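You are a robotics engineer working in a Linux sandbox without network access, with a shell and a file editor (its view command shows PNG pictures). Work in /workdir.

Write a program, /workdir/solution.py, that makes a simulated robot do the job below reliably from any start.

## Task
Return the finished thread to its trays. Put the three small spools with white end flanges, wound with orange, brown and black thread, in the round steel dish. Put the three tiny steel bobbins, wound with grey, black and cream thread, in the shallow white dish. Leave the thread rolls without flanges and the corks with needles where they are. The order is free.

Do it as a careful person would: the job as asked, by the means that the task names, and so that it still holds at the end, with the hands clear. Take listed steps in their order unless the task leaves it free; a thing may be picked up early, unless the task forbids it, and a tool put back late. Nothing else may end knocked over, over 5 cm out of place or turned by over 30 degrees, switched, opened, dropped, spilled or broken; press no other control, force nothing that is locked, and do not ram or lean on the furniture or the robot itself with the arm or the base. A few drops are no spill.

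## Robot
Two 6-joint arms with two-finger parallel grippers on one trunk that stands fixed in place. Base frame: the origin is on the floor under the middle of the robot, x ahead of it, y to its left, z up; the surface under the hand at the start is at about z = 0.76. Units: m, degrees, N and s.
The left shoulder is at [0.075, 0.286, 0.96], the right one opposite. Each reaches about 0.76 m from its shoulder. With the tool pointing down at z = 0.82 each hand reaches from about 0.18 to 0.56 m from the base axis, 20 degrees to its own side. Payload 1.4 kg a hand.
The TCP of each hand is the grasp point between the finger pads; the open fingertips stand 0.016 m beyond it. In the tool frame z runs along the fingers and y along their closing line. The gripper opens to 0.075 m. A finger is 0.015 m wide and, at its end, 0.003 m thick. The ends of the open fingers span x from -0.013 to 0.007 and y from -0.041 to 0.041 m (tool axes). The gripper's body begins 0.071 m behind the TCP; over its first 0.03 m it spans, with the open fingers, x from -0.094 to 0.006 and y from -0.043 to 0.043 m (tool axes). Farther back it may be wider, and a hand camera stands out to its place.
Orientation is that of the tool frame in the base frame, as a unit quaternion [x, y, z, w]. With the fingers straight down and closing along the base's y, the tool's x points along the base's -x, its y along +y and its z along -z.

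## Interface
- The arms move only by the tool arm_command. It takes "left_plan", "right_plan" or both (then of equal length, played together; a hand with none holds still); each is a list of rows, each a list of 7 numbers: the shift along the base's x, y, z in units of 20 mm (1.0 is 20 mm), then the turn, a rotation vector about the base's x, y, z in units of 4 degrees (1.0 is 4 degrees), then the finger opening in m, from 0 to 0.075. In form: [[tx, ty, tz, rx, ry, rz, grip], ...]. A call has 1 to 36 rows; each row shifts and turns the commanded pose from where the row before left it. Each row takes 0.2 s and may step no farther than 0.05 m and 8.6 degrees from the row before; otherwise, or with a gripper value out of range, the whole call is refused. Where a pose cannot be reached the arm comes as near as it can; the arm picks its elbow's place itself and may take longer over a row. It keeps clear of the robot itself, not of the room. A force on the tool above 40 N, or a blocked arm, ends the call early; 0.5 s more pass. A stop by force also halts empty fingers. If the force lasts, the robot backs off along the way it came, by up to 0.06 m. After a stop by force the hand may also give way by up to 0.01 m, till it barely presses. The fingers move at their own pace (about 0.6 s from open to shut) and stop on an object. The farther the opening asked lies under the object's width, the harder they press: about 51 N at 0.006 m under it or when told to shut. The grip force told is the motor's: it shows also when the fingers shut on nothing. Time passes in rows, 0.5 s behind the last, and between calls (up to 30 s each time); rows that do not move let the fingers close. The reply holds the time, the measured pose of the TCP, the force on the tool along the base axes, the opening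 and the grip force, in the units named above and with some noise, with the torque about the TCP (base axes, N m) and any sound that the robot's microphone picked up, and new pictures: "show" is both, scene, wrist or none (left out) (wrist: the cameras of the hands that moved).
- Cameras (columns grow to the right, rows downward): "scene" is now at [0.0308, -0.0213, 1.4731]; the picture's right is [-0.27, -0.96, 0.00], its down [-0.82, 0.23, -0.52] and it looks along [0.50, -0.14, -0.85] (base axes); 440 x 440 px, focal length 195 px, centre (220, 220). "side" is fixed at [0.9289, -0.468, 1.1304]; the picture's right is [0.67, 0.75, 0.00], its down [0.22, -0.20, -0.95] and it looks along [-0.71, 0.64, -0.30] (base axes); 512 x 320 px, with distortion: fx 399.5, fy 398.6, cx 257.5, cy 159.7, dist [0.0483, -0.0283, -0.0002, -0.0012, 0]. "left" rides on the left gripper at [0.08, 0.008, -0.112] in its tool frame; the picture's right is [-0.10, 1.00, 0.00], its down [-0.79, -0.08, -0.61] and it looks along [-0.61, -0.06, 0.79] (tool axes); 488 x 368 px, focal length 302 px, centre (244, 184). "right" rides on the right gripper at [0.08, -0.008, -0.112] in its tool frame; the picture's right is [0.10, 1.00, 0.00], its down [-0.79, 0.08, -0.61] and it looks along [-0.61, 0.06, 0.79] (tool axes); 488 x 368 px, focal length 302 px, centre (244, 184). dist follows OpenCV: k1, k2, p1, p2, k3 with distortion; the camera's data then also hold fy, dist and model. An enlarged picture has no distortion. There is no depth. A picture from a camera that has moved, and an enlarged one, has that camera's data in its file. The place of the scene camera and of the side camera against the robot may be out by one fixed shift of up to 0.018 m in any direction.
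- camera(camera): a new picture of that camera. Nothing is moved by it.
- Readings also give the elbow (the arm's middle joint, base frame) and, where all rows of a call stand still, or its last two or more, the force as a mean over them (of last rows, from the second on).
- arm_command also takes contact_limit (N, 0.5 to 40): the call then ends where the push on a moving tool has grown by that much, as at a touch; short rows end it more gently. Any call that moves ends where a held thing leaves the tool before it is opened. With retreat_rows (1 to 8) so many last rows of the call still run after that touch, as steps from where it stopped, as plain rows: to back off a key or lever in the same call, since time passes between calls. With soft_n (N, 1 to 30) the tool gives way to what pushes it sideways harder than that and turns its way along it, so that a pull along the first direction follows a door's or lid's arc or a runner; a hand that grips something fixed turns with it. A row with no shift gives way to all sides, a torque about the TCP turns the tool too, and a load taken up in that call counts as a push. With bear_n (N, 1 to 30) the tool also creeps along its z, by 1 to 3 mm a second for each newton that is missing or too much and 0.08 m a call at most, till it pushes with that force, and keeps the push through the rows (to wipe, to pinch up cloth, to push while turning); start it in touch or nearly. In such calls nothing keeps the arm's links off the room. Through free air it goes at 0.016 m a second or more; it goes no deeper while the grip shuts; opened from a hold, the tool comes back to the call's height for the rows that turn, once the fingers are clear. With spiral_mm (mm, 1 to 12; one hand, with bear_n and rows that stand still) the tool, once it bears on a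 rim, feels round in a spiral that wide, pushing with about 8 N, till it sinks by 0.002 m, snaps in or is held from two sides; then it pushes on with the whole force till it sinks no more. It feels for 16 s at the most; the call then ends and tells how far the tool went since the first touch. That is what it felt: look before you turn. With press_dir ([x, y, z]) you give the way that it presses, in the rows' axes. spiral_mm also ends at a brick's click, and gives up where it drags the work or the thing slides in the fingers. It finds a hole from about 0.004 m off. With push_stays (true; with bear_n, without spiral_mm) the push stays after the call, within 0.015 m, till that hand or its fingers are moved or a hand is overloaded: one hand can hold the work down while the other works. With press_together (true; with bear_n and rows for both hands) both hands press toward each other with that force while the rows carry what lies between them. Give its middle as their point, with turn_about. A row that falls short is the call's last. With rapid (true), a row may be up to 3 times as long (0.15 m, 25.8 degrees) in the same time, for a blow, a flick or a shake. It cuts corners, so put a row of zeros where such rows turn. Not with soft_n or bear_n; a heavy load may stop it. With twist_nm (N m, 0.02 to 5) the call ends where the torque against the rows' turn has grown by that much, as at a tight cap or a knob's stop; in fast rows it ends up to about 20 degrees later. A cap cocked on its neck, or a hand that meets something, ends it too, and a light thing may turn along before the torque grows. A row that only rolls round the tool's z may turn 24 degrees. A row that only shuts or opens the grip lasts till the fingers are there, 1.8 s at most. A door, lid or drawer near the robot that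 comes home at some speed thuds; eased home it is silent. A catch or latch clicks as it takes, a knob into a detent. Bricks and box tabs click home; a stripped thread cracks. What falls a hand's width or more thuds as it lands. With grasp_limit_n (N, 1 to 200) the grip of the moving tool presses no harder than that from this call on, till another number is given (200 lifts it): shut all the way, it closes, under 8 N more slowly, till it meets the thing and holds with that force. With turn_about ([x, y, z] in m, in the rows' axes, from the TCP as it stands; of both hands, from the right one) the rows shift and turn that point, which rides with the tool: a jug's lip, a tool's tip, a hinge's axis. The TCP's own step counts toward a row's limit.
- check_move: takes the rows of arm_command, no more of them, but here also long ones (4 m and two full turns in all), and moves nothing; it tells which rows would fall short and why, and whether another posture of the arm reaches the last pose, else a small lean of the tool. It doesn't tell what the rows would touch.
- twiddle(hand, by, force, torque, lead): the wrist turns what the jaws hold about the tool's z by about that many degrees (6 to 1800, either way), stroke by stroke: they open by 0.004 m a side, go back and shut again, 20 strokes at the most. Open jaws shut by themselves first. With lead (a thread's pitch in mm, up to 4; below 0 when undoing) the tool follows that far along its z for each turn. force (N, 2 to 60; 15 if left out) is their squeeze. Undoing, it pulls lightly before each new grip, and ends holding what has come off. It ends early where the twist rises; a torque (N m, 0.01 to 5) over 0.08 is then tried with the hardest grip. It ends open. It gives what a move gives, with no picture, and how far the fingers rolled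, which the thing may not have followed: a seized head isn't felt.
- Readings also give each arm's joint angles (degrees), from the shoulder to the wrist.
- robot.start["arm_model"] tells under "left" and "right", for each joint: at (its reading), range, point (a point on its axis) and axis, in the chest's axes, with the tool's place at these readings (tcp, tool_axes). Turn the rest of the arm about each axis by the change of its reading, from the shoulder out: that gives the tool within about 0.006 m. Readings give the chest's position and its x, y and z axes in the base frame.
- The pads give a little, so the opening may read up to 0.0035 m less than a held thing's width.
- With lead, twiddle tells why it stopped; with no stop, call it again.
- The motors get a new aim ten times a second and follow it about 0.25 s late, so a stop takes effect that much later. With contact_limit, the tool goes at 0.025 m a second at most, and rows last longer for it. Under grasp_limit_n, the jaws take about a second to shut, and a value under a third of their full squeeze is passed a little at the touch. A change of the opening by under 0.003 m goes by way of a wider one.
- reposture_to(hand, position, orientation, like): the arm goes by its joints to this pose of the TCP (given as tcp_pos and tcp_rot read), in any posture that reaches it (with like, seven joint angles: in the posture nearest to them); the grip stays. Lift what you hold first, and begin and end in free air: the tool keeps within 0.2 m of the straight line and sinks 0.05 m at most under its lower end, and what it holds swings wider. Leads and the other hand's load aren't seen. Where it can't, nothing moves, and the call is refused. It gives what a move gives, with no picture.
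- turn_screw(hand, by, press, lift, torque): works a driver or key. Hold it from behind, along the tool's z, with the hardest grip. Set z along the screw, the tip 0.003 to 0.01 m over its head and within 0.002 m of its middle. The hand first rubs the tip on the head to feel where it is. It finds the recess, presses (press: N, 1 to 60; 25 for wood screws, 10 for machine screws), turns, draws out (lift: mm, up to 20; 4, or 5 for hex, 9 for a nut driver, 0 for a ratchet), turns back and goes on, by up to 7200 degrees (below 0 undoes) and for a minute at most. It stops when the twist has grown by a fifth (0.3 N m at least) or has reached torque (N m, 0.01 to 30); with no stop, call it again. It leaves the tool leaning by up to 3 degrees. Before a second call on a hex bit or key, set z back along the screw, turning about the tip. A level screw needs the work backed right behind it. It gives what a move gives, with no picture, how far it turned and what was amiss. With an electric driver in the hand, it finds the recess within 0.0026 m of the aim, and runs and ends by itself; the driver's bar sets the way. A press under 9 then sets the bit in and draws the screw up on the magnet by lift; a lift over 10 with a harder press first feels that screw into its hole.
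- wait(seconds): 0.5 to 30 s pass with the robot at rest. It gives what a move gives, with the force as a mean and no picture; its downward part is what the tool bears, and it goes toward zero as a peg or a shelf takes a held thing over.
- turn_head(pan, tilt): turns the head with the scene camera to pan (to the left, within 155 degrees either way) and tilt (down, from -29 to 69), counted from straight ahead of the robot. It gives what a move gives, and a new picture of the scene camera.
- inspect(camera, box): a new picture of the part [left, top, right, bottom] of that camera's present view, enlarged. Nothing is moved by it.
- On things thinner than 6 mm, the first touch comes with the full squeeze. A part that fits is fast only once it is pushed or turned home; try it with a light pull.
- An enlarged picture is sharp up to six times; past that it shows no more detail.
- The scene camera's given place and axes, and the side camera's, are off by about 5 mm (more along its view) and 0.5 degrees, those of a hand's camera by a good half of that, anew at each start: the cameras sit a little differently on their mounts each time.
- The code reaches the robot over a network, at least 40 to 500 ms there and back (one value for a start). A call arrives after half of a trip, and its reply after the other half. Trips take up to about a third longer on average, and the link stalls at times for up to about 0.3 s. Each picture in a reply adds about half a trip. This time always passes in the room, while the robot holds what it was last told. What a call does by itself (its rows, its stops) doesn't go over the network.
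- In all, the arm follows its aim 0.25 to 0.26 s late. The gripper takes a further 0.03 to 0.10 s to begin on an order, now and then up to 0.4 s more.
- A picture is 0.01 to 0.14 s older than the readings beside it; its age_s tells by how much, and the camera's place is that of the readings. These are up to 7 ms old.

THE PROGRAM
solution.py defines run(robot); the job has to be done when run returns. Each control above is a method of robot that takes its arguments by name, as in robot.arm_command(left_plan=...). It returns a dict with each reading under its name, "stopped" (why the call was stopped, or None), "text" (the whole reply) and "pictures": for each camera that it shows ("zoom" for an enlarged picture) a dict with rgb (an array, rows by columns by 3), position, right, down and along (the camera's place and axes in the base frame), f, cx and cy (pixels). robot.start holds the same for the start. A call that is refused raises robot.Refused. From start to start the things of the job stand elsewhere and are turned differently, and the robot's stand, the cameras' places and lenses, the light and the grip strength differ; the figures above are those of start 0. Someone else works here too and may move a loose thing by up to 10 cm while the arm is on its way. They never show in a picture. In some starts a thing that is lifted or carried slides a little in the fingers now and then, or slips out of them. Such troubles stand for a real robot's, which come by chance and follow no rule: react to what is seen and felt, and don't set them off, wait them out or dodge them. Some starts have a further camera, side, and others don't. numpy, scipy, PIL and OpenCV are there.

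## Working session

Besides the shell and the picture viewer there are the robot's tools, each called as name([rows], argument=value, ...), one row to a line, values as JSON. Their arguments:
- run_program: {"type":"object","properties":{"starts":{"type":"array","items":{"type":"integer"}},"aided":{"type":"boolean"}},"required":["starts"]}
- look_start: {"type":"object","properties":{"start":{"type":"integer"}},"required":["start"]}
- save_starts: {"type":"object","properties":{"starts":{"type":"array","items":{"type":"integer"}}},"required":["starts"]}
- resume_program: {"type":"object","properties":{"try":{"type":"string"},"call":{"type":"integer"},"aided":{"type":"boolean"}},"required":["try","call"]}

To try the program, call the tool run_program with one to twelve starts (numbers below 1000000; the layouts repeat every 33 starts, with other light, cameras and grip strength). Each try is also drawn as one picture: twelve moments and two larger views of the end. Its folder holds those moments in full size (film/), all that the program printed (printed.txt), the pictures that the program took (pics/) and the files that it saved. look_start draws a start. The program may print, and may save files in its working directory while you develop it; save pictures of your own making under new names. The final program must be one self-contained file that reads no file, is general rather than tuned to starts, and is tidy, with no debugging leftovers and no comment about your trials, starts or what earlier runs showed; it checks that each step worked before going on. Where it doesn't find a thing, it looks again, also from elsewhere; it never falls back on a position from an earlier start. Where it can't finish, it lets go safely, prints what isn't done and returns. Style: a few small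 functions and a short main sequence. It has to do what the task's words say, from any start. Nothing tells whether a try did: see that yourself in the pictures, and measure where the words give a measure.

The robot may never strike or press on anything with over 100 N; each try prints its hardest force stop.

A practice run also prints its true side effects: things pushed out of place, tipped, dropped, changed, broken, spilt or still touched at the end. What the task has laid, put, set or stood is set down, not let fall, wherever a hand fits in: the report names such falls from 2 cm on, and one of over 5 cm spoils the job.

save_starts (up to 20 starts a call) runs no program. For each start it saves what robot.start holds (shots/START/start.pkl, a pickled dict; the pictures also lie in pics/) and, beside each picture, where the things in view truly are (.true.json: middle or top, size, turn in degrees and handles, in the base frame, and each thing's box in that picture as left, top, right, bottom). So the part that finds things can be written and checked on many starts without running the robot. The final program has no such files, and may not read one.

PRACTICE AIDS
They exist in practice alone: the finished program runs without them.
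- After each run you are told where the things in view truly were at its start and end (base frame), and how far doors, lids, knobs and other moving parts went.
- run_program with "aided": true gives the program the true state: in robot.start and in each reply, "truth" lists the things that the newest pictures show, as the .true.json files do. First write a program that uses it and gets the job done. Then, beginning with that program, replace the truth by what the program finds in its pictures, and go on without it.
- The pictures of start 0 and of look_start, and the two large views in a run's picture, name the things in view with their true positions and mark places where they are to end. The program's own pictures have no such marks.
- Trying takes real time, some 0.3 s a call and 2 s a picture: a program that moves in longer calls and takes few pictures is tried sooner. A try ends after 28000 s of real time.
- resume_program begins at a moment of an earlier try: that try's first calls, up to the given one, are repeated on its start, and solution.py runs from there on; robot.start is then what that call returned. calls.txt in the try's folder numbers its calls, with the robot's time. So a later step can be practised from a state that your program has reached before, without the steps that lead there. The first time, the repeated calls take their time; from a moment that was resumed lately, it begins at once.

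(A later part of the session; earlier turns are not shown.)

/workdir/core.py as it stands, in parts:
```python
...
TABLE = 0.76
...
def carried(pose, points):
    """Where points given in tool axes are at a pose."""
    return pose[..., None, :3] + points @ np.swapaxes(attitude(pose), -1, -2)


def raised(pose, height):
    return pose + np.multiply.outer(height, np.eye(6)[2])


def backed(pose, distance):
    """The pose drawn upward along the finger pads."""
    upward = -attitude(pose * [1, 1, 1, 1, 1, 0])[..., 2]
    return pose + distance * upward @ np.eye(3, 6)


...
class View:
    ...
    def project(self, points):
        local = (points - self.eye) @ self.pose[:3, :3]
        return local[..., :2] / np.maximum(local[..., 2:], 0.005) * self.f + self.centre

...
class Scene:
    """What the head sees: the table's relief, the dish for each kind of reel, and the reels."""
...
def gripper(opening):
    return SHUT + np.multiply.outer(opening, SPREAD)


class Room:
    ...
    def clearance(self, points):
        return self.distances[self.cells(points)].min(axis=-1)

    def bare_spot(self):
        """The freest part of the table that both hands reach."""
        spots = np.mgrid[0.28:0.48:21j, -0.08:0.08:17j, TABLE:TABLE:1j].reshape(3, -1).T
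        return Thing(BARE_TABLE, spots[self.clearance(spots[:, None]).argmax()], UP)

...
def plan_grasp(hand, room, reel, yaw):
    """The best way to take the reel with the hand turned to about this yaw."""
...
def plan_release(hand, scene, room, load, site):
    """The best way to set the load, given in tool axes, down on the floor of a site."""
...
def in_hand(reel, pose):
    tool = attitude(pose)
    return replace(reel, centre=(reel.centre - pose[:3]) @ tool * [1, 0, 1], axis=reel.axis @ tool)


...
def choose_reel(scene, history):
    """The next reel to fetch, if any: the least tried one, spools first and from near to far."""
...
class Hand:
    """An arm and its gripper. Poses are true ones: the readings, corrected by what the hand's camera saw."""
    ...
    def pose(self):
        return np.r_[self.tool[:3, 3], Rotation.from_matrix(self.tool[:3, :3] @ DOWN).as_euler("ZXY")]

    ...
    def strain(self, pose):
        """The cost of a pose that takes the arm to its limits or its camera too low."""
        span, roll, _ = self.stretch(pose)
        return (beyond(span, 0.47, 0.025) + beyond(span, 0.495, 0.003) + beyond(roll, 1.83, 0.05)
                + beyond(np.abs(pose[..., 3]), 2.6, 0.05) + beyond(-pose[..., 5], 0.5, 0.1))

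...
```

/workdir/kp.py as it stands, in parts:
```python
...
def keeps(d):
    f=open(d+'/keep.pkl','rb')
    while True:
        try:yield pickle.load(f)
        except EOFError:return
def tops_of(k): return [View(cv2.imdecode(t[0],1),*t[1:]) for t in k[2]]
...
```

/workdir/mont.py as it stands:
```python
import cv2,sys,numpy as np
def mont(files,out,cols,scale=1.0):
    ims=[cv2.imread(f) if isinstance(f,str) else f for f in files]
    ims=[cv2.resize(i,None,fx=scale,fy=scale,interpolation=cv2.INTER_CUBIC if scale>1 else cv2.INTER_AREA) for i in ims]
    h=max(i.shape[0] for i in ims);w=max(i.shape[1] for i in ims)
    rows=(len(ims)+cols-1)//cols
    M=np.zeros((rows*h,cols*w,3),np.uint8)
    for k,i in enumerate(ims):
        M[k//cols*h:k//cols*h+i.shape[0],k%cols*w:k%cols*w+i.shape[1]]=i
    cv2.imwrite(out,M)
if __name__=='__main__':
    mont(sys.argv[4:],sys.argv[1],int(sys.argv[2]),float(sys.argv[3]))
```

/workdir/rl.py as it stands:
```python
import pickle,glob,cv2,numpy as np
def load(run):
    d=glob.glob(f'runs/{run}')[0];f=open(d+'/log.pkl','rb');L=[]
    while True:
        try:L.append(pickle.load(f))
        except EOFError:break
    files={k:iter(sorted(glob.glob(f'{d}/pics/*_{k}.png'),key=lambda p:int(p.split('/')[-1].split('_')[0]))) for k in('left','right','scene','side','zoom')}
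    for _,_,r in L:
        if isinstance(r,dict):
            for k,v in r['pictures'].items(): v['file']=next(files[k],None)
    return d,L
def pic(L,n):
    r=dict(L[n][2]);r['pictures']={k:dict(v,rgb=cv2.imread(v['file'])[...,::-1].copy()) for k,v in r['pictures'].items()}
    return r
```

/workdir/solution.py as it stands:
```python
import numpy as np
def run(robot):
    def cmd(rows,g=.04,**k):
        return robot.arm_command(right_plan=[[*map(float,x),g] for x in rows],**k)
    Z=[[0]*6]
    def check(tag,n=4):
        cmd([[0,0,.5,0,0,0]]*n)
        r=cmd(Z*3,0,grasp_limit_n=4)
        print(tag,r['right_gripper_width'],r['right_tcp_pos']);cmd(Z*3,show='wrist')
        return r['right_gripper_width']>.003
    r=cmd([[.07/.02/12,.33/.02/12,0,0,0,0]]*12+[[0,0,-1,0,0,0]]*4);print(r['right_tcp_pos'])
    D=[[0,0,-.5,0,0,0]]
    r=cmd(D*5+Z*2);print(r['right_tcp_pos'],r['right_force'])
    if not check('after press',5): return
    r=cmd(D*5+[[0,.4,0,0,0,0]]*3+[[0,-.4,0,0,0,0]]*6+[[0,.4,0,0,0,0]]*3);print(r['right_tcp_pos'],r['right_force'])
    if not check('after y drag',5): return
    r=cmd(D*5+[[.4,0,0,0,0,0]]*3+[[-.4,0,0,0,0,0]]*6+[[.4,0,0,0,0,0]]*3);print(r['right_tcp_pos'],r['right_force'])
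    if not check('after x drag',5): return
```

```bash
cd /workdir && cat > t37.py <<'E'
from kp import *
cv2.setNumThreads(1)
class R: pass
for run in sys.argv[1:]:
    d,L=load(run);r=R();r.start=pic(L,0);hands=[Hand(r,h) for h in('left','right')]
    S=[k for k in keeps(d) if k[0]=='scene']
    for k in S[4:6]:
        sc=Scene(tops_of(k),tops_of(S[0])[0]);reel=choose_reel(sc,[])
        if not reel: continue
        room=sc.room(reel);print(run,k[1],reel.kind.name,reel.centre*1e3,reel.axis,'dish',sc.dishes[reel.kind].centre*1e3,'spot',room.bare_spot().centre*1e3,room.clearance(room.bare_spot().centre[None])*1e3)
        heading = np.arctan2(reel.axis[1], reel.axis[0] + 1e-9) % (np.pi / 2)
        for hand in hands:
            for yaw in heading + np.arange(-2, 2) * np.pi / 2:
                g=plan_grasp(hand,room,reel,yaw)
                if g.cost>40: continue
                ld=in_hand(reel,g.pose);p=plan_release(hand,sc,room,ld,sc.dishes[reel.kind])
                print('  ',hand.side[0],np.degrees(g.pose[3:]).round(),'op %.0f cost %.1f str %.1f cl %.1f'%(g.opening*1e3,g.cost,hand.strain(raised(backed(g.pose,.03),.04)),1e3*room.clearance(carried(g.pose,gripper(g.opening)))),'|',((p.pose[:2]-p.thing.centre[:2])*1e3).round(),np.degrees(p.pose[3:]).round(),'cost %.1f str %.1f cl %.1f'%(p.cost,hand.strain(raised(p.pose,.06)),1e3*room.clearance(carried(p.pose,gripper(p.opening)))),flush=True)
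E
(python t37.py 011_start11 011_start27 011_start5 > v/o1.txt & python t37.py 011_start13 011_start12 011_start4 > v/o2.txt; wait); cat v/o1.txt v/o2.txt
```

```text
011_start11 180 bobbin [ 488.1 -104.3  770.4] [ 1.   0.3 -0. ] dish [587.8 109.7 772. ] spot [480.   0. 760.] 58.15039
   l [-150.   18.    1.] op 37 cost 8.6 str 0.6 cl 12.2 | [-19.   3.] [-122.   15.   -8.] cost 0.5 str 0.1 cl 6.2
   l [-77.   1. -34.] op 26 cost 5.6 str 1.7 cl 4.0 | [13.  4.] [-39.  12. -29.] cost 0.6 str 0.1 cl 9.8
   l [ 15. -13. -29.] op 35 cost 7.4 str 0.5 cl 8.0 | [10.  7.] [-28.  17. -30.] cost 0.2 str 0.1 cl 9.0
   l [ 15. -16. -24.] op 37 cost 7.8 str 0.6 cl 11.0 | [ 9. 11.] [-25.   6. -30.] cost 0.3 str 0.2 cl 9.0
   r [-81.  -5.  19.] op 33 cost 3.4 str 0.0 cl 4.8 | [-22.  -8.] [-63.  40.  -0.] cost 2.3 str 0.0 cl 7.4
   r [-81.  -4.  16.] op 34 cost 3.4 str 0.0 cl 4.6 | [-22.  -9.] [-64.  38.  -2.] cost 2.3 str 0.2 cl 7.0
   r [ 15. -11. -11.] op 41 cost 5.2 str 0.1 cl 8.0 | [-26.  -8.] [ -8.  36. -30.] cost 2.2 str 0.1 cl 6.2
   r [ 99.   4. -29.] op 34 cost 4.4 str 0.0 cl 4.6 | [-25.  -9.] [-10.  35. -29.] cost 2.0 str 0.1 cl 7.4
011_start11 215 bobbin [ 523.8 -106.5  770.4] [1. 0. 0.] dish [587.7 109.7 772. ] spot [480. -10. 760.] 58.96279
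   l [-150.   24.    2.] op 35 cost 13.5 str 0.6 cl 24.0 | [-18.   2.] [-119.   17.  -12.] cost 0.5 str 0.0 cl 7.0
   l [-84.  12. -34.] op 30 cost 8.2 str 2.1 cl 13.4 | [-18.  -6.] [-118.   18.  -12.] cost 0.5 str 0.0 cl 8.4
   l [  2. -15. -32.] op 34 cost 8.8 str 1.3 cl 13.0 | [-22.  -4.] [ 46. -11. -24.] cost 0.2 str 0.0 cl 7.0
   l [  7. -21. -28.] op 32 cost 9.9 str 0.4 cl 19.0 | [-23.  -1.] [ 43. -14. -18.] cost 0.3 str 0.0 cl 7.8
   r [-88.   0.   8.] op 28 cost 0.6 str 0.1 cl 11.8 | [-22.  -7.] [-66.  37.   0.] cost 2.1 str 0.2 cl 7.8
   r [-87.   0.  10.] op 28 cost 0.6 str 0.0 cl 11.8 | [-23.  -7.] [-63.  38.  -1.] cost 2.1 str 0.1 cl 7.4
   r [  3.  -6. -19.] op 38 cost 4.7 str 0.0 cl 7.0 | [-24.  -8.] [-62.  40.   0.] cost 2.3 str 0.0 cl 6.2
   r [ 92.  -1. -19.] op 29 cost 1.3 str 0.3 cl 11.8 | [-21. -10.] [-63.  40.  -3.] cost 2.1 str 0.0 cl 7.8
011_start27 177 bobbin [ 489.2 -104.2  770.4] [ 1.   0.3 -0. ] dish [588.9 112.2 772. ] spot [280.  80. 760.] 61.000004
   l [-150.   19.    0.] op 36 cost 8.6 str 0.5 cl 11.8 | [-17.   8.] [ 88. -15.   3.] cost 0.6 str 0.0 cl 7.6
   l [-74.   0. -34.] op 35 cost 4.8 str 1.8 cl 5.0 | [-16.  11.] [ 87. -14.  -3.] cost 0.5 str 0.0 cl 7.0
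   l [ 15. -13. -29.] op 36 cost 7.4 str 0.7 cl 11.0 | [  5. -12.] [ -1. -12. -29.] cost 0.1 str 0.0 cl 9.0
   l [ 15. -13. -29.] op 36 cost 7.5 str 0.6 cl 11.0 | [  5. -12.] [  0. -15. -29.] cost 0.1 str 0.0 cl 7.8
   r [-80.  -5.  15.] op 29 cost 3.2 str 0.0 cl 4.6 | [-20.   3.] [ 98. -36. -30.] cost 2.9 str 0.4 cl 7.4
   r [-79.  -5.  17.] op 30 cost 3.2 str 0.0 cl 4.6 | [-20.   3.] [ 91. -35. -30.] cost 3.1 str 0.7 cl 7.0
   r [ 16.  -9. -11.] op 38 cost 4.5 str 0.0 cl 8.0 | [-21.  -1.] [101. -35. -30.] cost 2.3 str 0.4 cl 6.0
   r [ 98.   4. -29.] op 31 cost 4.0 str 0.0 cl 5.4 | [-19.   5.] [100. -37. -29.] cost 2.9 str 0.4 cl 7.4
011_start27 219 bobbin [ 525.  -106.3  770.4] [ 1.   0.1 -0. ] dish [587.1 112.2 772. ] spot [280.  80. 760.] 61.000004
   l [-82.  11. -35.] op 31 cost 8.2 str 2.4 cl 11.8 | [11. 11.] [-30.  13. -29.] cost 0.5 str 0.1 cl 9.0
   l [-81.  11. -35.] op 30 cost 8.1 str 2.4 cl 13.4 | [12.  9.] [-40.  14. -28.] cost 0.5 str 0.0 cl 7.8
   l [  4. -15. -31.] op 35 cost 9.0 str 1.3 cl 15.0 | [12.  8.] [  8. -15. -28.] cost 0.4 str 0.0 cl 9.0
   l [  4. -15. -32.] op 36 cost 9.0 str 1.3 cl 15.0 | [14.  7.] [ 10. -17. -28.] cost 0.4 str 0.0 cl 9.0
   r [-86.   0.  11.] op 29 cost 0.7 str 0.1 cl 14.8 | [12.  6.] [-38.  49. -23.] cost 3.6 str 0.1 cl 7.0
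   r [-86.   0.  11.] op 28 cost 0.7 str 0.1 cl 14.8 | [12.  5.] [-40.  48. -21.] cost 3.6 str 0.1 cl 7.0
   r [  4.  -4. -19.] op 35 cost 4.3 str 0.0 cl 7.6 | [  4. -21.] [ -7.  39. -31.] cost 3.6 str 0.5 cl 6.2
   r [ 94.  -2. -19.] op 29 cost 1.4 str 0.3 cl 14.2 | [11.  5.] [-38.  48. -22.] cost 3.3 str 0.1 cl 6.2
011_start5 184 bobbin [494.8 -97.3 770.4] [ 1.   0.3 -0. ] dish [594.5 117.3 772. ] spot [280.  80. 760.] 55.000004
   l [-150.   18.    1.] op 37 cost 8.4 str 0.6 cl 11.8 | [-19.   2.] [-127.   15.   -1.] cost 0.6 str 0.0 cl 7.8
   l [-74.   1. -34.] op 29 cost 3.7 str 1.6 cl 8.0 | [-19.  -1.] [-123.   17.   -6.] cost 0.6 str 0.0 cl 8.0
   l [ 16. -13. -29.] op 36 cost 7.4 str 0.7 cl 11.0 | [11.  6.] [-42.  16. -28.] cost 0.2 str 0.0 cl 9.0
   l [ 16. -13. -29.] op 36 cost 7.4 str 0.5 cl 11.0 | [11.  6.] [-38.  17. -29.] cost 0.2 str 0.0 cl 9.0
   r [-77.  -1.  15.] op 27 cost 1.4 str 0.0 cl 7.0 | [-23.  -4.] [-60.  40.  -0.] cost 2.6 str 0.3 cl 6.0
   r [-75.   0.   7.] op 28 cost 1.5 str 0.0 cl 5.0 | [-23.  -3.] [-73.  39.   9.] cost 2.4 str 0.2 cl 7.0
   r [ 16.  -9. -13.] op 39 cost 4.7 str 0.0 cl 8.0 | [-26.  -4.] [ -8.  39. -29.] cost 2.4 str 0.3 cl 7.8
   r [106.  -0. -21.] op 26 cost 2.1 str 0.0 cl 5.0 | [-23.  -7.] [-63.  40.   3.] cost 2.2 str 0.2 cl 7.0
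011_start5 224 bobbin [530.7 -99.4 770.4] [ 1.   0.1 -0. ] dish [594.5 117.2 772. ] spot [280.  80. 760.] 55.000004
   l [-150.   23.    6.] op 36 cost 13.3 str 0.7 cl 28.0 | [  2. -13.] [-43.  22. -26.] cost 1.0 str 0.0 cl 7.8
   l [-82.  11. -35.] op 30 cost 8.2 str 2.4 cl 13.0 | [  9. -12.] [-45.  17. -29.] cost 0.5 str 0.0 cl 9.0
   l [  4. -15. -32.] op 35 cost 8.9 str 1.3 cl 15.0 | [  4. -14.] [-49.  16. -29.] cost 0.4 str 0.0 cl 9.0
   l [  4. -17. -30.] op 37 cost 9.3 str 1.1 cl 18.0 | [  4. -14.] [-48.  16. -28.] cost 0.4 str 0.0 cl 9.0
   r [-87.   1.  13.] op 29 cost 0.8 str 0.1 cl 17.6 | [ -1. -20.] [-24.  41. -28.] cost 3.2 str 0.1 cl 7.8
   r [-86.   1.  13.] op 28 cost 0.8 str 0.1 cl 17.6 | [ -1. -20.] [-24.  40. -29.] cost 3.2 str 0.2 cl 7.8
   r [  4.   0. -18.] op 35 cost 4.0 str 0.0 cl 7.0 | [ -7. -19.] [-34.  41. -28.] cost 3.6 str 0.1 cl 7.0
   r [ 93.  -2. -22.] op 29 cost 1.8 str 0.3 cl 17.8 | [  3. -18.] [-29.  42. -28.] cost 3.0 str 0.2 cl 9.0
011_start13 182 bobbin [ 452.9 -102.9  770.4] [ 1.   0.3 -0. ] dish [553.5 112.8 772.1] spot [440. -70. 760.] 37.393803
   l [-150.   15.   -0.] op 39 cost 7.2 str 0.3 cl 8.0 | [ 3. 14.] [ -2.   8. -25.] cost 0.4 str 0.0 cl 9.0
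   l [-79.  -4. -30.] op 29 cost 5.4 str 1.0 cl 4.0 | [ 9. 13.] [ -4.   2. -26.] cost 0.4 str 0.0 cl 9.2
   l [ 16. -16. -13.] op 36 cost 6.6 str 0.4 cl 8.0 | [ 3. 16.] [  2.  -1. -24.] cost -0.1 str 0.0 cl 9.0
   l [ 16. -15. -12.] op 37 cost 6.7 str 0.6 cl 8.0 | [ 3. 16.] [  0.  -2. -23.] cost -0.1 str 0.0 cl 9.0
   r [-76.  -9.  -7.] op 30 cost 4.2 str 0.1 cl 4.0 | [-18. -15.] [131. -34. -12.] cost 1.5 str 0.0 cl 6.2
   r [-78.  -7. -11.] op 32 cost 4.1 str 0.0 cl 4.0 | [-17. -15.] [131. -34. -12.] cost 1.6 str 0.0 cl 6.2
   r [ 16. -14.  -4.] op 42 cost 5.4 str 0.1 cl 8.0 | [-21.  -9.] [-52.  35. -14.] cost 2.0 str 0.0 cl 6.0
   r [ 99.  10. -13.] op 36 cost 5.4 str 0.2 cl 5.0 | [-24. -11.] [ -6.  28. -29.] cost 1.3 str 0.0 cl 6.2
011_start13 219 bobbin [ 489.1 -105.1  770.4] [ 1.   0.1 -0. ] dish [553.5 112.8 772. ] spot [480. -70. 760.] 37.768993
   l [-150.   19.    0.] op 37 cost 11.6 str 0.6 cl 13.0 | [-15.  -7.] [-116.   11.   -5.] cost 0.5 str 0.0 cl 7.4
   l [-83.   4. -34.] op 29 cost 5.0 str 1.8 cl 6.2 | [10. 12.] [-10.   2. -25.] cost 0.4 str 0.0 cl 9.0
   l [  5. -13. -30.] op 34 cost 7.4 str 0.2 cl 7.0 | [ 5. 14.] [  0.   7. -29.] cost 0.0 str 0.0 cl 9.0
   l [ 70. -17.  11.] op 35 cost 13.6 str 0.8 cl 4.8 | [-17.  -8.] [90. -5. 18.] cost 0.4 str 0.0 cl 8.0
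   r [-86.  -0.  11.] op 24 cost 2.1 str 0.0 cl 4.6 | [-21.  -8.] [-68.  33.  -1.] cost 1.6 str 0.0 cl 7.6
   r [-86.  -0.   2.] op 21 cost 2.1 str 0.0 cl 5.4 | [-21.  -7.] [-66.  33.  -0.] cost 1.7 str 0.0 cl 7.0
   r [  4. -13. -13.] op 33 cost 5.9 str 0.2 cl 7.0 | [-22. -10.] [-64.  33.  -2.] cost 1.8 str 0.0 cl 5.9
   r [ 95.  -0. -14.] op 21 cost 2.4 str 0.0 cl 5.4 | [-21.  -8.] [-58.  33.  -3.] cost 1.5 str 0.1 cl 7.0
011_start12 182 bobbin [ 495.5 -144.2  770.4] [ 1.   0.3 -0. ] dish [594.3  72.1 772. ] spot [280.  80. 760.] 101.0
   l [-150.   25.    0.] op 34 cost 10.3 str 0.7 cl 13.4 | [11.  7.] [ 74. -26.   4.] cost 0.1 str 0.0 cl 9.8
   l [-72.   7. -37.] op 30 cost 7.4 str 3.2 cl 8.0 | [12. 10.] [-119.   26.    1.] cost 0.6 str 0.0 cl 9.8
   l [ 16. -20. -28.] op 32 cost 10.0 str 0.9 cl 7.8 | [-15. -11.] [ -1. -20. -27.] cost 0.1 str 0.0 cl 9.0
   l [ 19. -30. -10.] op 27 cost 11.1 str 0.5 cl 19.8 | [14. 10.] [-117.   27.   -7.] cost 0.1 str 0.0 cl 10.6
   r [-74.   0.   2.] op 26 cost 0.5 str 0.0 cl 9.0 | [-18. -12.] [-65.  35.  -1.] cost 1.8 str 0.0 cl 7.0
   r [-74.   0.  -2.] op 26 cost 0.5 str 0.0 cl 9.0 | [-18. -13.] [-64.  35.   0.] cost 1.8 str 0.0 cl 7.0
   r [16.  0. -7.] op 38 cost 3.2 str 0.0 cl 12.2 | [-18. -10.] [-69.  34.   2.] cost 2.8 str 0.1 cl 6.0
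   r [106.  -0.  -2.] op 27 cost 0.5 str 0.0 cl 9.0 | [-18. -13.] [-62.  36.  -1.] cost 1.8 str 0.0 cl 7.0
011_start12 222 bobbin [ 531.1 -145.3  770.4] [ 1.   0.2 -0. ] dish [594.5  72.1 772. ] spot [280.  80. 760.] 101.0
   l [-150.   31.    0.] op 33 cost 13.4 str 0.8 cl 31.8 | [11.  8.] [ 75. -27.   8.] cost 0.1 str 0.0 cl 9.0
   l [-78.  15. -40.] op 29 cost 13.3 str 5.0 cl 13.0 | [11. 10.] [-120.   25.    2.] cost 0.5 str 0.0 cl 9.4
   l [  9. -24. -31.] op 31 cost 11.8 str 1.2 cl 35.0 | [-15. -12.] [  3. -17. -28.] cost 0.1 str 0.0 cl 9.0
   l [ 13. -32. -23.] op 30 cost 12.8 str 0.4 cl 33.4 | [13.  8.] [-115.   27.  -10.] cost 0.1 str 0.0 cl 9.0
   r [-81.   1.   5.] op 29 cost 0.8 str 0.1 cl 24.2 | [-18. -12.] [-62.  35.  -3.] cost 1.7 str 0.0 cl 7.4
   r [-81.   1.   5.] op 28 cost 0.8 str 0.1 cl 24.2 | [-18. -12.] [-61.  35.  -2.] cost 1.7 str 0.0 cl 7.4
   r [  9.   0. -14.] op 39 cost 3.4 str 0.0 cl 19.0 | [-18. -10.] [-63.  36.  -2.] cost 2.5 str 0.0 cl 6.2
   r [99. -3. -7.] op 29 cost 1.2 str 0.3 cl 24.6 | [-15. -18.] [124. -35. -11.] cost 1.9 str 0.1 cl 7.0
011_start4 180 bobbin [ 442.9 -146.6  770.4] [ 1.   0.3 -0. ] dish [548.7  78.6 772. ] spot [450. -50. 760.] 68.90699
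   l [-150.   19.    0.] op 36 cost 8.8 str 0.7 cl 11.8 | [14.  4.] [ 67. -18.   3.] cost -0.1 str 0.0 cl 9.8
   l [-75.   0. -33.] op 29 cost 3.1 str 1.4 cl 9.0 | [-18. -11.] [ -1. -11. -19.] cost 0.4 str 0.0 cl 9.0
   l [ 15. -14. -29.] op 35 cost 7.7 str 0.7 cl 16.6 | [-14. -14.] [  2.  -9. -22.] cost -0.1 str 0.0 cl 9.4
   l [ 15. -19. -16.] op 33 cost 8.0 str 0.7 cl 17.8 | [16.  7.] [-117.   18.   -7.] cost -0.1 str 0.0 cl 9.8
   r [-76.   0.  -8.] op 27 cost 0.6 str 0.0 cl 9.0 | [-19. -12.] [-59.  27.   0.] cost 1.4 str 0.1 cl 7.8
   r [-75.  -0. -10.] op 27 cost 0.6 str 0.0 cl 9.0 | [-14. -16.] [141. -27.  -1.] cost 1.3 str 0.0 cl 7.8
   r [15. -0. -0.] op 38 cost 3.1 str 0.0 cl 9.8 | [-16. -13.] [-55.  29. -15.] cost 2.5 str 0.0 cl 6.0
   r [105.   0.  -2.] op 28 cost 0.5 str 0.0 cl 9.0 | [-19. -10.] [-64.  27.   0.] cost 1.5 str 0.0 cl 6.0
011_start4 221 bobbin [ 478.7 -148.7  770.4] [ 1.   0.1 -0. ] dish [548.7  78.6 772. ] spot [450. -50. 760.] 68.90699
   l [-83.   8. -36.] op 30 cost 7.0 str 2.7 cl 12.2 | [ 4. 17.] [-129.   11.    3.] cost 0.2 str 0.0 cl 9.0
   l [-82.   8. -36.] op 30 cost 7.0 str 2.7 cl 12.2 | [ 4. 18.] [-119.   14.   -3.] cost 0.2 str 0.0 cl 9.0
   l [  4. -15. -31.] op 34 cost 8.8 str 1.1 cl 31.8 | [-3. 21.] [-38.   3. -23.] cost 0.3 str 0.0 cl 9.0
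   l [  6. -19. -28.] op 37 cost 9.5 str 0.6 cl 31.4 | [-2. 20.] [-46.   5. -22.] cost 0.3 str 0.0 cl 9.0
   r [-86.   0.   1.] op 29 cost 0.5 str 0.0 cl 11.0 | [-7. 13.] [146. -31.  -1.] cost 1.5 str 0.2 cl 8.7
   r [-86.  -0.   1.] op 29 cost 0.5 str 0.0 cl 11.0 | [-6. 13.] [145. -31.  -1.] cost 1.5 str 0.2 cl 9.0
   r [ 4. -0. -4.] op 38 cost 3.1 str 0.0 cl 13.0 | [ 2. 18.] [-70.  32.   5.] cost 2.3 str 0.2 cl 9.2
   r [94. -0.  1.] op 28 cost 0.4 str 0.0 cl 11.4 | [-6. 13.] [146. -32.  -1.] cost 1.5 str 0.1 cl 8.0
```

```bash
cd /workdir && cat > t38.py <<'E'
from kp import *
ims=[]
for a in sys.argv[1:]:
    run,i=a.split(':');S=[k for k in keeps('runs/'+run) if k[0]=='scene'];t=tops_of(S[int(i)])[0];im=t.rgb[...,::-1].copy()
    for x in np.arange(.2,.75,.1):
        for y in np.arange(-.3,.35,.1):
            p=t.project(np.array([x,y,TABLE])).astype(int);cv2.circle(im,tuple(map(int,p)),2,(0,0,255),-1)
            if abs(y)<.01: cv2.putText(im,'%.1f'%x,tuple(map(int,p)),0,.5,(0,0,255),1)
    ims.append(im)
mont(ims,'v/a.png',2)
E
python t38.py 011_start12:4 011_start2:4
```

```text
(no output)
```

View /workdir/v/a.png

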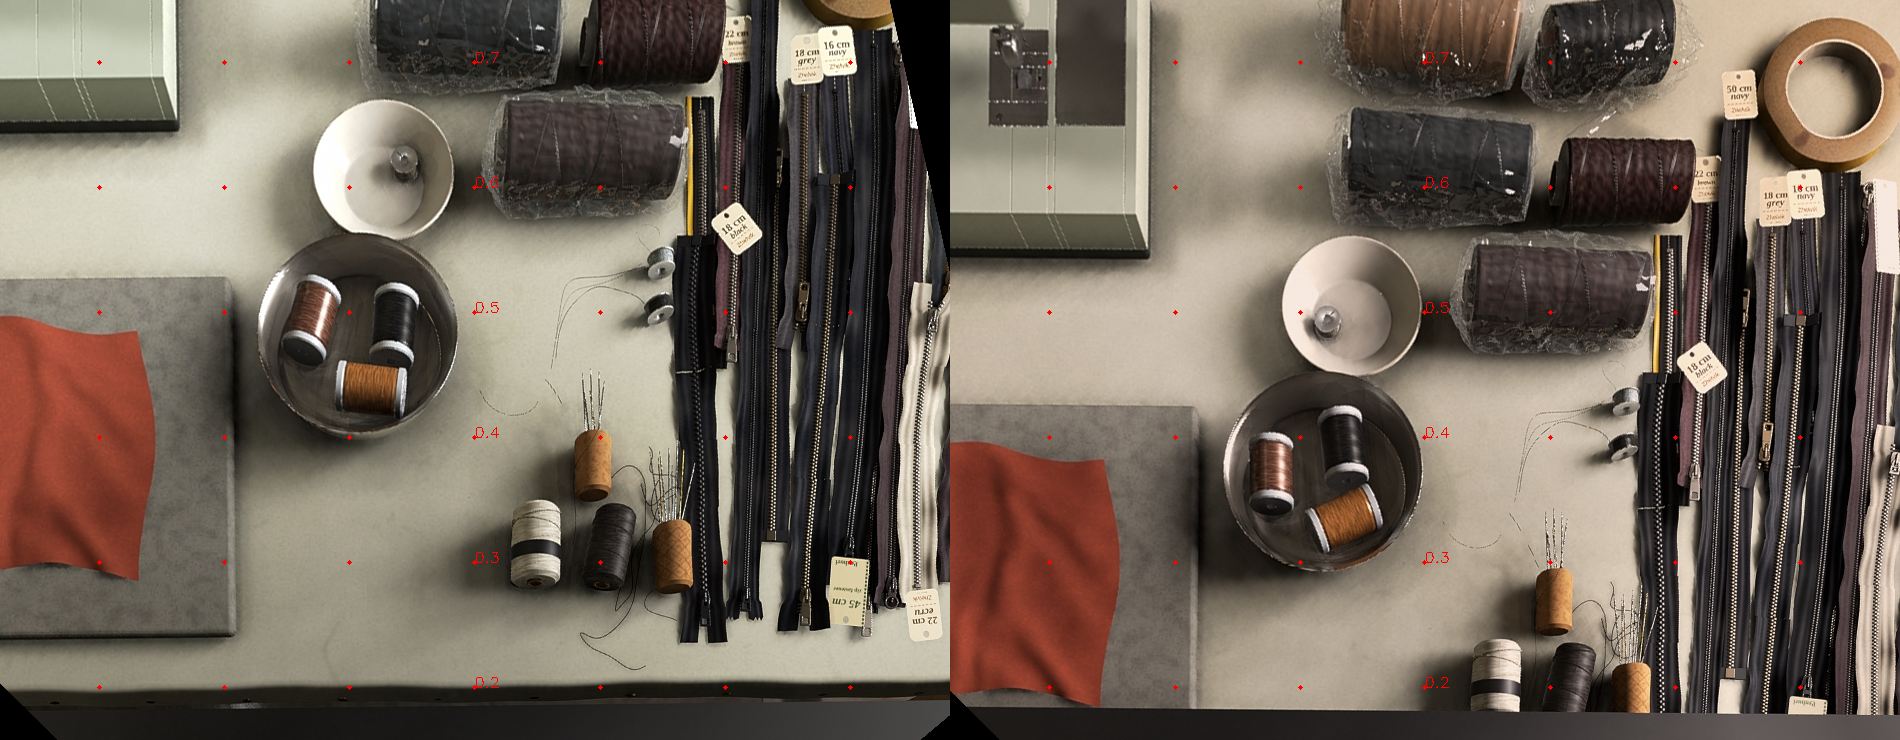

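```bash
cd /workdir && diff <(cat core_v10.py) solution.py | tail -70; cat runs/016_start12/printed.txt | tail -30; tail -20 runs/016_start12/dev.txt | cut -c1-200; head -5 runs/016_start12/calls.txt; sed -n '/^\[19[0-9]/p;/^\[20[0-9]/p' runs/011_start12/dev.txt | cut -c1-160
```

```text
< 
< def pick_up(scene, room, hand, reel, grasp):
<     near = backed(grasp.pose, 0.03)
<     hand.opening = grasp.opening
<     hand.travel(room, raised(near, 0.04))
<     for height in (0.04, 0.01):
<         hand.move(raised(near, height))
<         hand.aim_at(scene, reel)
<     hand.shift(backed(grasp.pose, 2 * reel.extent(UP) + 0.002), 0.0015)
<     hand.aim_at(scene, reel)
<     hand.shift(backed(grasp.pose, 2 * reel.extent(UP)), 0.0025)
<     if norm(hand.shift(grasp.pose)) > 0.008:
<         raise Trouble(f"the fingers do not get down to the {reel.kind.name}")
<     hand.load = in_hand(reel, hand.pose)
<     hand.grip(0)
< 
< 
< def put_down(scene, room, hand):
<     dish = scene.dishes[hand.load.kind]
<     release = plan_release(hand, scene, room, hand.load, dish)
<     hand.travel(room, raised(release.pose, 0.04))
<     hand.aim_at(scene, dish)
<     hand.move(np.r_[release.pose[:2], hand.pose[2] - 0.005, release.pose[3:]])
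<     hand.shift(raised(release.pose, 0.025), 0.003)
<     hand.aim_at(scene, dish)
<     if norm(hand.shift(release.pose, 0.005, tries=1)) > 0.016:
<         raise Trouble(f"the {hand.load.kind.name} does not get down")
<     hand.load = None
<     hand.grip(min(hand.width + 0.009, 0.075))
< 
< 
822,842c3,18
<     head, hands = Head(robot), [Hand(robot, side) for side in ("left", "right")]
<     failed = []
<     for _ in range(ROUNDS):
<         try:
<             for hand in hands:
<                 hand.park()
<             scene = head.survey(*OUTLOOKS[0])
<             hand = max(hands, key=lambda hand: bool(hand.load))
<             if hand.load:
<                 room = scene.room()
<             elif scene.strays():
<                 reel = min(scene.strays(), key=lambda reel: (reel.kind != SPOOL, reel.centre[0]))
<                 room = scene.room(reel)
<                 hand, grasp = choose_grasp(scene, room, hands, reel, failed)
<                 failed.append(grasp.pose)
<                 pick_up(scene, room, hand, reel, grasp)
<             else:
<                 break
<             put_down(scene, room, hand)
<         except Trouble as trouble:
<             print(trouble)
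---
>     def cmd(rows,g=.04,**k):
>         return robot.arm_command(right_plan=[[*map(float,x),g] for x in rows],**k)
>     Z=[[0]*6]
>     def check(tag,n=4):
>         cmd([[0,0,.5,0,0,0]]*n)
>         r=cmd(Z*3,0,grasp_limit_n=4)
>         print(tag,r['right_gripper_width'],r['right_tcp_pos']);cmd(Z*3,show='wrist')
>         return r['right_gripper_width']>.003
>     r=cmd([[.07/.02/12,.33/.02/12,0,0,0,0]]*12+[[0,0,-1,0,0,0]]*4);print(r['right_tcp_pos'])
>     D=[[0,0,-.5,0,0,0]]
>     r=cmd(D*5+Z*2);print(r['right_tcp_pos'],r['right_force'])
>     if not check('after press',5): return
>     r=cmd(D*5+[[0,.4,0,0,0,0]]*3+[[0,-.4,0,0,0,0]]*6+[[0,.4,0,0,0,0]]*3);print(r['right_tcp_pos'],r['right_force'])
>     if not check('after y drag',5): return
>     r=cmd(D*5+[[.4,0,0,0,0,0]]*3+[[-.4,0,0,0,0,0]]*6+[[.4,0,0,0,0,0]]*3);print(r['right_tcp_pos'],r['right_force'])
>     if not check('after x drag',5): return
[0.4061, -0.0471, 0.8278]
[0.405, -0.0467, 0.7792] [-1.2, -1.6, 4.5]
after press 0.011 [0.4, -0.0513, 0.8148]
[0.4054, -0.0514, 0.7789] [-4.0, -4.1, 3.2]
after y drag 0.0003 [0.4019, -0.0502, 0.8148]
1 3.5 s arm_command
2 8.3 s arm_command
3 11.4 s arm_command
4 15.4 s arm_command
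5 17.1 s turn_head
[190 408s]   look [49, 47, 56] off [12.1  5.7 -0.5] skew [-2.   3.   3.5] at [ 497.1 -145.6   38.5  106.3    0.4    4.7]
[190 408s]   fit bobbin [ 2.9 -0.1 -0.1] 0.94 0.65
[190 408s]   shift z39 [-1.6 -0.  -0.3] F [-3.1, -0.1, -0.2]
[191 411s]   shift z18 [-0.7  0.3 -0.9] F [-0.7, 0.1, 0.2]
[192 414s]   grip 0.0 -> 11.0 [ 493.5 -143.7   19.2  106.2    0.6    4.6]
[192 414s] RELEASE white dish [576.8  59.9  31.  -67.6  34.7  -0.5] cost 2.0
[193 418s]   shift z76 [ 3.4 -0.6 -1.5] F [5.6, 3.4, -0.7]
[197 431s]   look [24, 19, 24] off [ 9.2  5.8 -0.3] skew [-2.   3.   3.5] at [577.   61.3  77.4 -67.8  34.6   0.2]
[197 431s]   fit white dish [11.9 -1.1  0.4] 0.55 0.57
[199 435s]   look [26, 20, 17] off [-2.8  6.8 -0.7] skew [-2.   3.   3.5] at [579.5  61.4  69.7 -67.8  35.5  -0.1]
[199 435s]   fit white dish [-0.8 -2.4  1.6] 0.53 0.52
[200 438s]   shift z56 [-1.9 -0.7 -2.9] F [0.7, 0.1, 0.1]
[201 441s]   shift z31 [2.7 1.  5.9] F [1.8, 0.4, 0.3]
[202 443s]   grip 20.0 -> 19.8 [578.5  61.   36.1 -67.6  35.9  -0.2]
[203 446s]   shift z60 [-1.1 -2.8 -9.9] F [-4.3, -3.4, -0.1]tail: cannot open 'runs/016_start12/dev.txt' for reading: No such file or directory
```

```bash
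cd /workdir && ls runs/011_start11 | head -20; for r in runs/011_*; do echo == $r; grep -v "Looking again" $r/printed.txt | tail -5 | cut -c1-400; done
```

```text
aims.pkl
calls.txt
dev.txt
film
film.png
keep.pkl
log.pkl
pics
printed.txt
solution.py
== runs/011_start10
Done: all spools and bobbins are in their dishes
== runs/011_start11
Not done: 2 of 3 bobbins seen in the white dish
== runs/011_start12
Not done: 2 of 3 bobbins seen in the white dish
== runs/011_start13
Not done: 1 of 3 bobbins seen in the white dish
== runs/011_start2
Done: all spools and bobbins are in their dishes
== runs/011_start27
Done: all spools and bobbins are in their dishes
== runs/011_start3
Done: all spools and bobbins are in their dishes
== runs/011_start4
Done: all spools and bobbins are in their dishes
== runs/011_start5
Done: all spools and bobbins are in their dishes
== runs/011_start6
Done: all spools and bobbins are in their dishes
== runs/011_start7
== runs/011_start9
Done: all spools and bobbins are in their dishes
```

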